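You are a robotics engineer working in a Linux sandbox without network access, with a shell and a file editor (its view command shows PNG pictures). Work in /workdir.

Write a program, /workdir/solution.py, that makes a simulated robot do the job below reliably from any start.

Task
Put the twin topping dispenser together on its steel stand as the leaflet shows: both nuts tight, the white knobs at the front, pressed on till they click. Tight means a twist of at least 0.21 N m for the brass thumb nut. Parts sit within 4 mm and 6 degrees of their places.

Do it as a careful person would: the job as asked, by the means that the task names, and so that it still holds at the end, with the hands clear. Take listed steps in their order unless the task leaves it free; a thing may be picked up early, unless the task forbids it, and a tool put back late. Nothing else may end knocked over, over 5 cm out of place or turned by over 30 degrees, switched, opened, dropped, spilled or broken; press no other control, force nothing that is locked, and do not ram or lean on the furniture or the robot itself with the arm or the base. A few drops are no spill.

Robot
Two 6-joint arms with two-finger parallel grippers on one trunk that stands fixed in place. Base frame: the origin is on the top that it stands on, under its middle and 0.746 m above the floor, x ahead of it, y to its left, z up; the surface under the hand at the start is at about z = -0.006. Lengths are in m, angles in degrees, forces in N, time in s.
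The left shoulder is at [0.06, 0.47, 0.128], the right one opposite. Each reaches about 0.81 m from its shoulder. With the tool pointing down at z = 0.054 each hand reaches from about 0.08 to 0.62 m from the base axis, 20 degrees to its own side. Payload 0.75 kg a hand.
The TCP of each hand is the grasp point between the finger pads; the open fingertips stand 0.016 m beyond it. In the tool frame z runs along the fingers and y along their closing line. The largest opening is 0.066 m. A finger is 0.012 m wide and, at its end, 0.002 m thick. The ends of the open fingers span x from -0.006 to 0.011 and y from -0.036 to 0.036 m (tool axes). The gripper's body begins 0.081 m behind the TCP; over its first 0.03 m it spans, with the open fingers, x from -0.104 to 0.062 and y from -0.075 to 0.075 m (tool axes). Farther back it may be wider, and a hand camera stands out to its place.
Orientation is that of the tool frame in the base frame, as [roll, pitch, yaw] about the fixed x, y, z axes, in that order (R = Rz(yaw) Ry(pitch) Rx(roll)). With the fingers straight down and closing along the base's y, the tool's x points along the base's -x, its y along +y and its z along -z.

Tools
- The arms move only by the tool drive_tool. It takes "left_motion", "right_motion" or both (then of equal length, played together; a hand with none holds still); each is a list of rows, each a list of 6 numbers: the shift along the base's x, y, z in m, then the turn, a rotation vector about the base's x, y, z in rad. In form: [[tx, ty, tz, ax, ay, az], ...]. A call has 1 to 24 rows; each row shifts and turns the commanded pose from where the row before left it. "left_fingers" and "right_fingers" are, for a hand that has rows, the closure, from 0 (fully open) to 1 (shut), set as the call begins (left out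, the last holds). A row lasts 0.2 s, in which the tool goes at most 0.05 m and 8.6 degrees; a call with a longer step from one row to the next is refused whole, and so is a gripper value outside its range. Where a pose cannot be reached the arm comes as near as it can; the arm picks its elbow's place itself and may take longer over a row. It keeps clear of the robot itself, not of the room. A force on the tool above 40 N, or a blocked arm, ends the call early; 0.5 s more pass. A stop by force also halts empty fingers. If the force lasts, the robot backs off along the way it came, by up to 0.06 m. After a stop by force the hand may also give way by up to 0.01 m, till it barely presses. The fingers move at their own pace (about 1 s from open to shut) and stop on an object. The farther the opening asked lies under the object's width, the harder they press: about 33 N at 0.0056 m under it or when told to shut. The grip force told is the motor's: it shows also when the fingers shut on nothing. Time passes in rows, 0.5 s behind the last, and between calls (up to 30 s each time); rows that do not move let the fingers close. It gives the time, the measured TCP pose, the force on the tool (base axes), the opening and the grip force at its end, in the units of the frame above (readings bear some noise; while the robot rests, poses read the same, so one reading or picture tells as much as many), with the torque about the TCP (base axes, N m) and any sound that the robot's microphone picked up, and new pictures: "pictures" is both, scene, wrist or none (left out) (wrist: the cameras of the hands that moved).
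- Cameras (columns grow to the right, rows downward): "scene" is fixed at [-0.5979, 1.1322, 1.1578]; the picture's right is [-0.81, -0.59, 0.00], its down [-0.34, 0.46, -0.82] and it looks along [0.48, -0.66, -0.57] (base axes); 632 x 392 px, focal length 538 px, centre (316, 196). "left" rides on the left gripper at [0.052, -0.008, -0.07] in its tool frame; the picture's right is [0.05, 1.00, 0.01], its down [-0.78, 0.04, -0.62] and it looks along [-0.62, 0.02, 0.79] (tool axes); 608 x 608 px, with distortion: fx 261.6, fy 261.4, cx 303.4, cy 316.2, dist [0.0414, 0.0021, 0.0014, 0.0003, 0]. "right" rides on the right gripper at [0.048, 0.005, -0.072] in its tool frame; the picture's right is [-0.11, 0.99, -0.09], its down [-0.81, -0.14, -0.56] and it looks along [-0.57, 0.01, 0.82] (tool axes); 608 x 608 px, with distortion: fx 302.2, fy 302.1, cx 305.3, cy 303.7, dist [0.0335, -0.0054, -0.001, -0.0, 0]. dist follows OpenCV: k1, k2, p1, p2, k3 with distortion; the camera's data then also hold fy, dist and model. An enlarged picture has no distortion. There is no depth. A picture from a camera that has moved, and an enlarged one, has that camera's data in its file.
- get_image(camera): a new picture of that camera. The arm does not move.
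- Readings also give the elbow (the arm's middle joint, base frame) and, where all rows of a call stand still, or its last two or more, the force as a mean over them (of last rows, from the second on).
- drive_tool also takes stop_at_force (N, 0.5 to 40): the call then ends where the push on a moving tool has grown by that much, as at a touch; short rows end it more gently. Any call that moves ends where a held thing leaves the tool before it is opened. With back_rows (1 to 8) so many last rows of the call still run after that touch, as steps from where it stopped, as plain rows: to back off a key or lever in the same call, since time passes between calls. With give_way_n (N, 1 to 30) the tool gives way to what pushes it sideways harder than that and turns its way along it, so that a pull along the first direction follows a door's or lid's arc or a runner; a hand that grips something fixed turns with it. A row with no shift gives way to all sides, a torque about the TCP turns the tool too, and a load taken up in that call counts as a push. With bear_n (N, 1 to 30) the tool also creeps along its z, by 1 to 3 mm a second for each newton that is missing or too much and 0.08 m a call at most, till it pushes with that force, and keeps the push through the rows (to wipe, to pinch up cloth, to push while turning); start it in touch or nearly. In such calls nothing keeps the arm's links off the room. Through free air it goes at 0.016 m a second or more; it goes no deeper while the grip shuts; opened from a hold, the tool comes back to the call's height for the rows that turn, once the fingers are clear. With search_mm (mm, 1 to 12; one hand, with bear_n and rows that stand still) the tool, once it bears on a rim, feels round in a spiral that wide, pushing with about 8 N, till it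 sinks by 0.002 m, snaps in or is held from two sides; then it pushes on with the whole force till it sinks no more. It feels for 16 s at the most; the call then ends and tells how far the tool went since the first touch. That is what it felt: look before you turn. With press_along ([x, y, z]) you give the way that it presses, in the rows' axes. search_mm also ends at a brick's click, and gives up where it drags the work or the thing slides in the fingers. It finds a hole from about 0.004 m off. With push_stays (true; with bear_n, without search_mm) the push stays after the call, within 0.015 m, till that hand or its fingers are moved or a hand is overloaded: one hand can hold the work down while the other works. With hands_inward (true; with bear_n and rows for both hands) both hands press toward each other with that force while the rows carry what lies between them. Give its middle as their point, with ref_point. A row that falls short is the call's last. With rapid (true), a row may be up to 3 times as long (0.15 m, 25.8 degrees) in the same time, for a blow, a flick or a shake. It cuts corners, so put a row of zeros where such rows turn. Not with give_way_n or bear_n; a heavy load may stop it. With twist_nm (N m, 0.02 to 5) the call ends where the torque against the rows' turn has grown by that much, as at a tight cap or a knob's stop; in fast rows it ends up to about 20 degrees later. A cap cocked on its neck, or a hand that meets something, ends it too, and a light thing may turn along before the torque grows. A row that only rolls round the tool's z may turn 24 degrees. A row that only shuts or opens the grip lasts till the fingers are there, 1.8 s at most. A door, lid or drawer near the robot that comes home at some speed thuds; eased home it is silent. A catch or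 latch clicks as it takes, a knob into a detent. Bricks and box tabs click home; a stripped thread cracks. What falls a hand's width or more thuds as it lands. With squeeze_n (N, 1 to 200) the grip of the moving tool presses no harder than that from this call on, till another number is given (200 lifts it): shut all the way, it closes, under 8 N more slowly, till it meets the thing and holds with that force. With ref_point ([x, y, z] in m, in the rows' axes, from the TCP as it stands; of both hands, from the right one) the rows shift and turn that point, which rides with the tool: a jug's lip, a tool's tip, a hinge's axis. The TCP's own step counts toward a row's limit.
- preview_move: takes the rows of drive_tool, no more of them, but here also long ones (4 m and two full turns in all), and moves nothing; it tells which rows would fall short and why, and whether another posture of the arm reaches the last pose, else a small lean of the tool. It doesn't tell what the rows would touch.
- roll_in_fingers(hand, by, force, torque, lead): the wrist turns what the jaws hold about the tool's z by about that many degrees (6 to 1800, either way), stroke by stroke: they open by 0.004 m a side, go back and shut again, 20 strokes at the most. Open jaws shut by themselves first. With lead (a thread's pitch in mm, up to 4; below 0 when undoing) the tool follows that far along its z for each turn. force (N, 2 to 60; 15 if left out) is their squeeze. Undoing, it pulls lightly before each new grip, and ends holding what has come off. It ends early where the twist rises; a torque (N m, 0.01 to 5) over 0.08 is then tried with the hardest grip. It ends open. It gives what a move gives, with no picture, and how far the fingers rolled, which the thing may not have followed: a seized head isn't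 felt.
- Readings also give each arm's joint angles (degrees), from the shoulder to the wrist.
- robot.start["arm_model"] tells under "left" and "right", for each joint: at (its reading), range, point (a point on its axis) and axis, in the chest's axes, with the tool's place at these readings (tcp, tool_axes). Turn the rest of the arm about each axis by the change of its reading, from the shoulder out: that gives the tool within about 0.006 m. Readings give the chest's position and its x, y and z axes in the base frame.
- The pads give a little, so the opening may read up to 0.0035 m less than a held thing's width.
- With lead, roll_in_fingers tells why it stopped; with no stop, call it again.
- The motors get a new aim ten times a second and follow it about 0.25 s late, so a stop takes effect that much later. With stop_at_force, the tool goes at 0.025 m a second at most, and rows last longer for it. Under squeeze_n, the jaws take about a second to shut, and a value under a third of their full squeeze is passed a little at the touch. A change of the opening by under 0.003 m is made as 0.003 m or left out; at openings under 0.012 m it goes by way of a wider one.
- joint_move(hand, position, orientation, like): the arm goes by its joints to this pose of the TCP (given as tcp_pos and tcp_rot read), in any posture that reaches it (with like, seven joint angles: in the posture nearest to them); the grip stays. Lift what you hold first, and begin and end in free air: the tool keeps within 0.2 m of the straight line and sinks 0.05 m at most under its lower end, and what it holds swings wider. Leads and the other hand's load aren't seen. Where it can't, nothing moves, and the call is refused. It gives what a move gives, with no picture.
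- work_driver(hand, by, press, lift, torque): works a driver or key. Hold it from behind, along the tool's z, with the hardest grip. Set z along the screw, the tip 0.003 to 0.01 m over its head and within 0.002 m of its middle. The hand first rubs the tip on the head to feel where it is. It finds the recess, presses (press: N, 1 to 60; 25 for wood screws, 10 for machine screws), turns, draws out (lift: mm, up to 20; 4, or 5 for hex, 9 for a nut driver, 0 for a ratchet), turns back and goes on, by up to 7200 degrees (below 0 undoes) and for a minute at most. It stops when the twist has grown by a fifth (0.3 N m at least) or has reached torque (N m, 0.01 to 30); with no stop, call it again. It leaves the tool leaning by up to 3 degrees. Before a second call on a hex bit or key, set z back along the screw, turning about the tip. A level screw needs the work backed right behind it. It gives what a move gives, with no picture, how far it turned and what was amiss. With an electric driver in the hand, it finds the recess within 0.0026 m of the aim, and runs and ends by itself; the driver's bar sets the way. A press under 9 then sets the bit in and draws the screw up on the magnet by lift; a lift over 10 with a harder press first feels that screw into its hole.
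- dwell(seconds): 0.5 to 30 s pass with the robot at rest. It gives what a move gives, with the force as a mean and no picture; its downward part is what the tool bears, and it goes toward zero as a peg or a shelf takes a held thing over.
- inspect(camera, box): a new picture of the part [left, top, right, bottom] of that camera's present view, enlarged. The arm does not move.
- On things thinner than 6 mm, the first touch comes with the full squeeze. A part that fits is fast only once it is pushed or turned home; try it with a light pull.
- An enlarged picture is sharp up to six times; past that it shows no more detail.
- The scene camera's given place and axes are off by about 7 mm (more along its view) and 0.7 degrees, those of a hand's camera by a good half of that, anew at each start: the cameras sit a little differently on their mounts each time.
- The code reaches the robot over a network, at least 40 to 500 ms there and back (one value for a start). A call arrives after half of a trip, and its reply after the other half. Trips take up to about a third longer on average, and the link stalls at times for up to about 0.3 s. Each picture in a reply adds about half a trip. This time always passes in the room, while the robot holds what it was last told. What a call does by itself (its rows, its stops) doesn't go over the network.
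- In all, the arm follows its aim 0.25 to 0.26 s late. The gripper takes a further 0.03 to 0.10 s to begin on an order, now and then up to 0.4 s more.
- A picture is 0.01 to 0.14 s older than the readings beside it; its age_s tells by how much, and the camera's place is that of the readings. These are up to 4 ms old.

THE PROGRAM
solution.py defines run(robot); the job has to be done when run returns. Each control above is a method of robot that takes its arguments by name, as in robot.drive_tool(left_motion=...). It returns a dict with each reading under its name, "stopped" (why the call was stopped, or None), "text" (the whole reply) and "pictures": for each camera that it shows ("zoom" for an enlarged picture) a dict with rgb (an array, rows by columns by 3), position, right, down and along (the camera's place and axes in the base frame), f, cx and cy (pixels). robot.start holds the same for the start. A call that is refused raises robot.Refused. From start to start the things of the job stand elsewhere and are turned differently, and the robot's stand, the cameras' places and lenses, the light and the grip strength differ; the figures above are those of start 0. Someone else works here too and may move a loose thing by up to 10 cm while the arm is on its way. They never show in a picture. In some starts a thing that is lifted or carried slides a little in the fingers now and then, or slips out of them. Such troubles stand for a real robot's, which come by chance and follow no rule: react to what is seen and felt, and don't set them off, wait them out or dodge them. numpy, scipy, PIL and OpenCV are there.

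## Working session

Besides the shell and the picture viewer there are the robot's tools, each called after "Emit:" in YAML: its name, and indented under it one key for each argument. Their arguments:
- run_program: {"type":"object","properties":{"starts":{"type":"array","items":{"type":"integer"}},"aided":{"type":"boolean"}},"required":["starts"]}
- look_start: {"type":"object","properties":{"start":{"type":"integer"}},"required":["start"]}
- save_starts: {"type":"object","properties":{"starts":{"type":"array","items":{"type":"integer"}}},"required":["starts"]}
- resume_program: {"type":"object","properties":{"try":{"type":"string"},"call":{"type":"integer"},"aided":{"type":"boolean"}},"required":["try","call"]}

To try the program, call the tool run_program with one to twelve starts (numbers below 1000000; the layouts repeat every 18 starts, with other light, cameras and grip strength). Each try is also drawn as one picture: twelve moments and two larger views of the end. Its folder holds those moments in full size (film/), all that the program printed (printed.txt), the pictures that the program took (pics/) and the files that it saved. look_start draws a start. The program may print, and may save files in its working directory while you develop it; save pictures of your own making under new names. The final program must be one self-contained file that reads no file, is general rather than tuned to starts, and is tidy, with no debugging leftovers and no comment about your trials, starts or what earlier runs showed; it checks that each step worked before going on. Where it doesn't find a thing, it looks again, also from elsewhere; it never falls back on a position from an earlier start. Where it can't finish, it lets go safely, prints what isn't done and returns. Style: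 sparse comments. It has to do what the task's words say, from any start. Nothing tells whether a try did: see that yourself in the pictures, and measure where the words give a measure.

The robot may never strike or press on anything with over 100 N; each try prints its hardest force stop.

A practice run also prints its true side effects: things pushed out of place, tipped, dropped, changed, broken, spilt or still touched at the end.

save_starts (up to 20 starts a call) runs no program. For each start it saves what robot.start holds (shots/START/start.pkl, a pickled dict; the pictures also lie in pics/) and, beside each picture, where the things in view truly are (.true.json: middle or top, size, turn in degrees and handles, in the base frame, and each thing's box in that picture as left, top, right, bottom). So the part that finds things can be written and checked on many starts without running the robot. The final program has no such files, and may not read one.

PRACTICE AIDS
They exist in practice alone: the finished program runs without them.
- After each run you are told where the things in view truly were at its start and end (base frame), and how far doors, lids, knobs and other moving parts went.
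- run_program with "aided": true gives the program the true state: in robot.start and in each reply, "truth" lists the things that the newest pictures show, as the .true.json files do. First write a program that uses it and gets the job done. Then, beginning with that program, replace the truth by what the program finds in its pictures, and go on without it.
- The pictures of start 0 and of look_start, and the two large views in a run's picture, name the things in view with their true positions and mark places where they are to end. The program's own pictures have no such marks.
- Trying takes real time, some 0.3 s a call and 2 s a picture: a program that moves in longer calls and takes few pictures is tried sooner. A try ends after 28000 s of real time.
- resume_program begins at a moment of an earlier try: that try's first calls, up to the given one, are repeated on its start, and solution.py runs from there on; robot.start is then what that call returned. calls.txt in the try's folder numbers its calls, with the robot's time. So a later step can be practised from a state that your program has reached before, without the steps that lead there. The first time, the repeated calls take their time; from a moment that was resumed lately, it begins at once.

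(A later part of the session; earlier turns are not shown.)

Emit:
run_program:
  starts: [136,137,139,140,141,142]

```text
start 136: the program ran to its end; ended at 2248 s after 1060 calls; force stops 0; side effects: none; picture: runs/077_start136/film.png
truly, at the start (base frame, m): spill dish middle [0.079, -0.241, 0.008], turned -5.0 degrees; dispenser bridge middle [0.205, 0.013, 0.014], turned 76.0 degrees; topping chute middle [0.293, 0.465, 0.025], turned 56.0 degrees; paddle wheel middle [0.486, 0.223, 0.018], turned -91.0 degrees; topping hopper middle [0.58, 0.001, 0.061], turned -116.0 degrees; hopper lid middle [0.524, 0.317, 0.012], turned -178.0 degrees; topping chute middle [0.248, -0.348, 0.025], turned 112.0 degrees; paddle wheel middle [0.351, -0.352, 0.018], turned -127.0 degrees; topping hopper middle [0.455, -0.279, 0.061], turned -108.0 degrees; hopper lid middle [0.481, -0.39, 0.012], turned 67.0 degrees; brass thumb nut middle [0.304, 0.215, 0.006], turned -114.0 degrees; paddle knob middle [0.177, 0.327, 0.02], turned -79.0 degrees; brass thumb nut middle [0.225, -0.211, 0.006], turned 161.0 degrees; paddle knob middle [0.195, 0.256, 0.02], turned 104.0 degrees; knob rest middle [0.186, 0.292, 0.003], turned -76.0 degrees; leaflet middle [0.652, -0.341, 0.124], turned -91.0 degrees
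truly, at the end (base frame, m): spill dish middle [0.376, -0.003, 0.021], turned 88.0 degrees; dispenser bridge middle [0.375, -0.003, 0.108], turned 89.0 degrees; topping hopper middle [0.377, 0.047, 0.196], turned -90.0 degrees; hopper lid middle [0.377, 0.046, 0.265], turned -90.0 degrees; topping chute middle [0.374, -0.054, 0.115], turned 89.0 degrees; topping hopper middle [0.374, -0.054, 0.196], turned -91.0 degrees; hopper lid middle [0.375, -0.054, 0.265], turned 89.0 degrees; brass thumb nut middle [0.379, 0.122, 0.12], turned -174.0 degrees; paddle knob middle [0.329, -0.053, 0.141], turned -92.0 degrees; brass thumb nut middle [0.373, -0.131, 0.12], turned 142.0 degrees; knob rest middle [0.186, 0.292, 0.003], turned -76.0 degrees; leaflet middle [0.652, -0.341, 0.124], turned -91.0 degrees
Setback: a bridge slipped out of the fingers.
The dispenser is put together.

start 137: the program ran to its end; ended at 1862 s after 913 calls; force stops 0; side effects: none; picture: runs/077_start137/film.png
truly, at the start (base frame, m): spill dish middle [0.274, -0.265, 0.008], turned -94.0 degrees; dispenser bridge middle [0.219, 0.097, 0.013], turned 90.0 degrees; topping chute middle [0.137, 0.32, 0.026], turned 34.0 degrees; paddle wheel middle [0.333, 0.459, 0.019], turned -110.0 degrees; topping hopper middle [0.546, 0.266, 0.064], turned 64.0 degrees; hopper lid middle [0.493, 0.434, 0.012], turned 33.0 degrees; topping chute middle [0.161, -0.307, 0.026], turned 2.0 degrees; paddle wheel middle [0.366, -0.268, 0.019], turned -84.0 degrees; topping hopper middle [0.566, 0.104, 0.064], turned -31.0 degrees; hopper lid middle [0.476, -0.165, 0.012], turned -142.0 degrees; brass thumb nut middle [0.35, 0.307, 0.006], turned 178.0 degrees; paddle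 knob middle [0.23, 0.403, 0.02], turned 90.0 degrees; brass thumb nut middle [0.227, -0.143, 0.006], turned 138.0 degrees; paddle knob middle [0.23, 0.335, 0.02], turned 90.0 degrees; dispenser stand middle [0.365, 0.088, 0.064], turned -81.0 degrees; bridge rest middle [0.212, 0.097, 0.003], turned -88.0 degrees
truly, at the end (base frame, m): spill dish middle [0.367, 0.088, 0.022], turned -81.0 degrees; dispenser bridge middle [0.365, 0.089, 0.113], turned 99.0 degrees; topping chute middle [0.356, 0.142, 0.121], turned 99.0 degrees; topping hopper middle [0.356, 0.141, 0.206], turned 99.0 degrees; hopper lid middle [0.355, 0.141, 0.279], turned -81.0 degrees; topping chute middle [0.373, 0.036, 0.121], turned -82.0 degrees; topping hopper middle [0.372, 0.036, 0.206], turned -82.0 degrees; hopper lid middle [0.372, 0.036, 0.279], turned -82.0 degrees; brass thumb nut middle [0.345, 0.219, 0.126], turned 107.0 degrees; paddle knob middle [0.31, 0.133, 0.148], turned -80.0 degrees; paddle knob middle [0.326, 0.028, 0.148], turned -81.0 degrees; knob rest middle [0.23, 0.369, 0.002], turned -90.0 degrees; wooden n letter middle [0.298, -0.77, 0.037], turned -87.0 degrees; wooden r letter middle [0.383, -0.766, 0.037], turned 93.0 degrees; wooden g letter middle [0.468, -0.762, 0.037], turned -87.0 degrees; dispenser stand middle [0.365, 0.088, 0.064], turned -81.0 degrees
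The dispenser is put together.

start 139: the program ran to its end; ended at 2134 s after 986 calls; force stops 0; side effects: none; picture: runs/077_start139/film.png
truly, at the start (base frame, m): spill dish middle [0.104, -0.139, 0.002], turned 76.0 degrees; dispenser bridge middle [0.238, -0.04, 0.009], turned 93.0 degrees; topping chute middle [0.446, 0.185, 0.019], turned -170.0 degrees; paddle wheel middle [0.396, 0.279, 0.012], turned -78.0 degrees; topping hopper middle [0.322, 0.47, 0.054], turned 2.0 degrees; hopper lid middle [0.593, 0.388, 0.006], turned 113.0 degrees; topping chute middle [0.236, -0.378, 0.019], turned -151.0 degrees; paddle wheel middle [0.403, -0.386, 0.012], turned -86.0 degrees; topping hopper middle [0.459, -0.277, 0.054], turned -167.0 degrees; hopper lid middle [0.505, -0.395, 0.006], turned -20.0 degrees; brass thumb nut middle [0.162, 0.074, 0.0], turned -54.0 degrees; paddle knob middle [0.166, 0.328, 0.014], turned 109.0 degrees; brass thumb nut middle [0.379, -0.232, 0.0], turned 140.0 degrees; paddle knob middle [0.191, 0.257, 0.014], turned 22.0 degrees; dispenser stand middle [0.367, -0.039, 0.054], turned -81.0 degrees; bridge rest middle [0.229, -0.05, -0.001], turned -88.0 degrees
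truly, at the end (base frame, m): spill dish middle [0.365, -0.038, 0.015], turned 98.0 degrees; dispenser bridge middle [0.367, -0.039, 0.099], turned 98.0 degrees; topping chute middle [0.36, 0.01, 0.106], turned 99.0 degrees; topping hopper middle [0.359, 0.01, 0.184], turned -81.0 degrees; hopper lid middle [0.359, 0.01, 0.251], turned 99.0 degrees; topping chute middle [0.375, -0.088, 0.106], turned -82.0 degrees; topping hopper middle [0.375, -0.088, 0.184], turned 98.0 degrees; hopper lid middle [0.375, -0.088, 0.251], turned -82.0 degrees; brass thumb nut middle [0.349, 0.082, 0.111], turned 165.0 degrees; paddle knob middle [0.331, -0.095, 0.131], turned -82.0 degrees; brass thumb nut middle [0.384, -0.16, 0.111], turned 123.0 degrees; paddle knob middle [0.317, 0.004, 0.131], turned -81.0 degrees; knob rest middle [0.179, 0.292, -0.003], turned -70.0 degrees; leaflet middle [0.68, -0.347, 0.119], turned -86.0 degrees
The dispenser is put together.

start 140: the program ran to its end; ended at 2322 s after 1004 calls; force stops 0; side effects: none; picture: runs/077_start140/film.png
truly, at the start (base frame, m): spill dish middle [0.188, -0.342, 0.006], turned 119.0 degrees; dispenser bridge middle [0.203, 0.034, 0.013], turned -112.0 degrees; topping chute middle [0.519, 0.196, 0.023], turned -60.0 degrees; paddle wheel middle [0.501, 0.369, 0.016], turned -95.0 degrees; topping hopper middle [0.559, 0.025, 0.057], turned 14.0 degrees; hopper lid middle [0.38, 0.262, 0.01], turned 63.0 degrees; topping chute middle [0.341, -0.239, 0.023], turned 59.0 degrees; paddle wheel middle [0.32, -0.31, 0.016], turned -108.0 degrees; topping hopper middle [0.47, -0.247, 0.057], turned 19.0 degrees; hopper lid middle [0.332, -0.428, 0.01], turned -5.0 degrees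; brass thumb nut middle [0.27, 0.25, 0.004], turned -97.0 degrees; paddle knob middle [0.196, 0.292, 0.018], turned 77.0 degrees; brass thumb nut middle [0.216, -0.146, 0.004], turned -85.0 degrees; paddle knob middle [0.197, 0.217, 0.018], turned -86.0 degrees; leaflet middle [0.635, -0.329, 0.128], turned -94.0 degrees; knob rest middle [0.196, 0.255, 0.001], turned -90.0 degrees
truly, at the end (base frame, m): spill dish middle [0.367, 0.014, 0.019], turned -94.0 degrees; dispenser bridge middle [0.368, 0.014, 0.101], turned -94.0 degrees; topping chute middle [0.371, 0.061, 0.108], turned -93.0 degrees; topping hopper middle [0.371, 0.061, 0.184], turned 87.0 degrees; hopper lid middle [0.37, 0.061, 0.249], turned 87.0 degrees; topping chute middle [0.365, -0.034, 0.108], turned 87.0 degrees; topping hopper middle [0.365, -0.035, 0.184], turned -93.0 degrees; hopper lid middle [0.366, -0.035, 0.249], turned 87.0 degrees; brass thumb nut middle [0.375, 0.132, 0.113], turned -154.0 degrees; paddle knob middle [0.323, -0.032, 0.132], turned -94.0 degrees; brass thumb nut middle [0.359, -0.107, 0.113], turned -157.0 degrees; paddle knob middle [0.329, 0.063, 0.132], turned -92.0 degrees; knob rest middle [0.196, 0.254, 0.001], turned -90.0 degrees; leaflet middle [0.635, -0.329, 0.128], turned -94.0 degrees
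Setback: a chute has been moved.
The dispenser is put together.

start 141: the program ran to its end; ended at 2381 s after 1153 calls; force stops 0; side effects: none; picture: runs/077_start141/film.png
truly, at the start (base frame, m): spill dish middle [0.298, -0.441, 0.004], turned 152.0 degrees; dispenser bridge middle [0.226, 0.028, 0.01], turned 86.0 degrees; topping chute middle [0.259, 0.425, 0.022], turned 26.0 degrees; paddle wheel middle [0.341, 0.364, 0.015], turned -55.0 degrees; topping hopper middle [0.482, 0.464, 0.06], turned -121.0 degrees; hopper lid middle [0.526, 0.269, 0.008], turned -40.0 degrees; topping chute middle [0.475, -0.46, 0.022], turned 166.0 degrees; paddle wheel middle [0.342, -0.291, 0.015], turned -125.0 degrees; topping hopper middle [0.525, 0.107, 0.06], turned -162.0 degrees; hopper lid middle [0.474, -0.258, 0.008], turned -77.0 degrees; brass thumb nut middle [0.269, 0.209, 0.001], turned 67.0 degrees; paddle knob middle [0.144, 0.331, 0.016], turned 143.0 degrees; brass thumb nut middle [0.27, -0.183, 0.001], turned 43.0 degrees; paddle knob middle [0.198, 0.288, 0.016], turned 141.0 degrees; leaflet middle [0.666, -0.343, 0.119], turned -91.0 degrees; knob rest middle [0.171, 0.309, -0.003], turned -39.0 degrees
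truly, at the end (base frame, m): spill dish middle [0.374, 0.004, 0.018], turned -86.0 degrees; dispenser bridge middle [0.373, 0.003, 0.11], turned 94.0 degrees; topping chute middle [0.37, 0.057, 0.118], turned -86.0 degrees; topping hopper middle [0.377, -0.051, 0.203], turned 93.0 degrees; hopper lid middle [0.369, 0.058, 0.277], turned -86.0 degrees; topping chute middle [0.377, -0.051, 0.118], turned -86.0 degrees; topping hopper middle [0.369, 0.057, 0.203], turned -86.0 degrees; hopper lid middle [0.377, -0.052, 0.277], turned -87.0 degrees; brass thumb nut middle [0.363, 0.138, 0.123], turned 14.0 degrees; paddle knob middle [0.323, 0.053, 0.145], turned -85.0 degrees; brass thumb nut middle [0.381, -0.131, 0.123], turned 179.0 degrees; paddle knob middle [0.33, -0.055, 0.145], turned -86.0 degrees; knob rest middle [0.171, 0.309, -0.003], turned -39.0 degrees; leaflet middle [0.666, -0.343, 0.119], turned -91.0 degrees
Setback: a nut has been moved.
The dispenser is put together.

start 142: the program ran to its end; ended at 2391 s after 1137 calls; force stops 0; side effects: none; picture: runs/077_start142/film.png
truly, at the start (base frame, m): spill dish middle [0.116, -0.081, 0.0], turned 73.0 degrees; dispenser bridge middle [0.221, -0.034, 0.006], turned 89.0 degrees; topping chute middle [0.144, 0.308, 0.017], turned -98.0 degrees; paddle wheel middle [0.352, 0.306, 0.01], turned -92.0 degrees; topping hopper middle [0.567, 0.159, 0.051], turned -153.0 degrees; hopper lid middle [0.446, 0.174, 0.004], turned 66.0 degrees; topping chute middle [0.503, -0.036, 0.017], turned 166.0 degrees; paddle wheel middle [0.251, -0.396, 0.01], turned -100.0 degrees; topping hopper middle [0.325, -0.48, 0.051], turned 153.0 degrees; hopper lid middle [0.477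, -0.11, 0.004], turned -92.0 degrees; brass thumb nut middle [0.165, 0.065, -0.002], turned -40.0 degrees; paddle knob middle [0.245, 0.312, 0.011], turned 117.0 degrees; brass thumb nut middle [0.313, -0.283, -0.002], turned -86.0 degrees; paddle knob middle [0.278, 0.246, 0.011], turned -64.0 degrees; dispenser stand middle [0.337, -0.029, 0.051], turned -98.0 degrees; bridge rest middle [0.22, -0.026, -0.004], turned -97.0 degrees
truly, at the end (base frame, m): spill dish middle [0.337, -0.029, 0.013], turned 82.0 degrees; dispenser bridge middle [0.338, -0.029, 0.096], turned 81.0 degrees; topping chute middle [0.345, 0.02, 0.103], turned 80.0 degrees; topping hopper middle [0.345, 0.02, 0.181], turned -100.0 degrees; hopper lid middle [0.345, 0.02, 0.247], turned 80.0 degrees; topping chute middle [0.331, -0.077, 0.103], turned 82.0 degrees; topping hopper middle [0.33, -0.077, 0.181], turned -98.0 degrees; hopper lid middle [0.33, -0.078, 0.247], turned 82.0 degrees; paddle knob middle [0.303, 0.028, 0.128], turned -100.0 degrees; brass thumb nut middle [0.32, -0.149, 0.108], turned -3.0 degrees; leaflet middle [0.545, -0.408, 0.129], turned -89.0 degrees; knob rest middle [0.262, 0.279, -0.006], turned -63.0 degrees
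The dispenser is put together.
```

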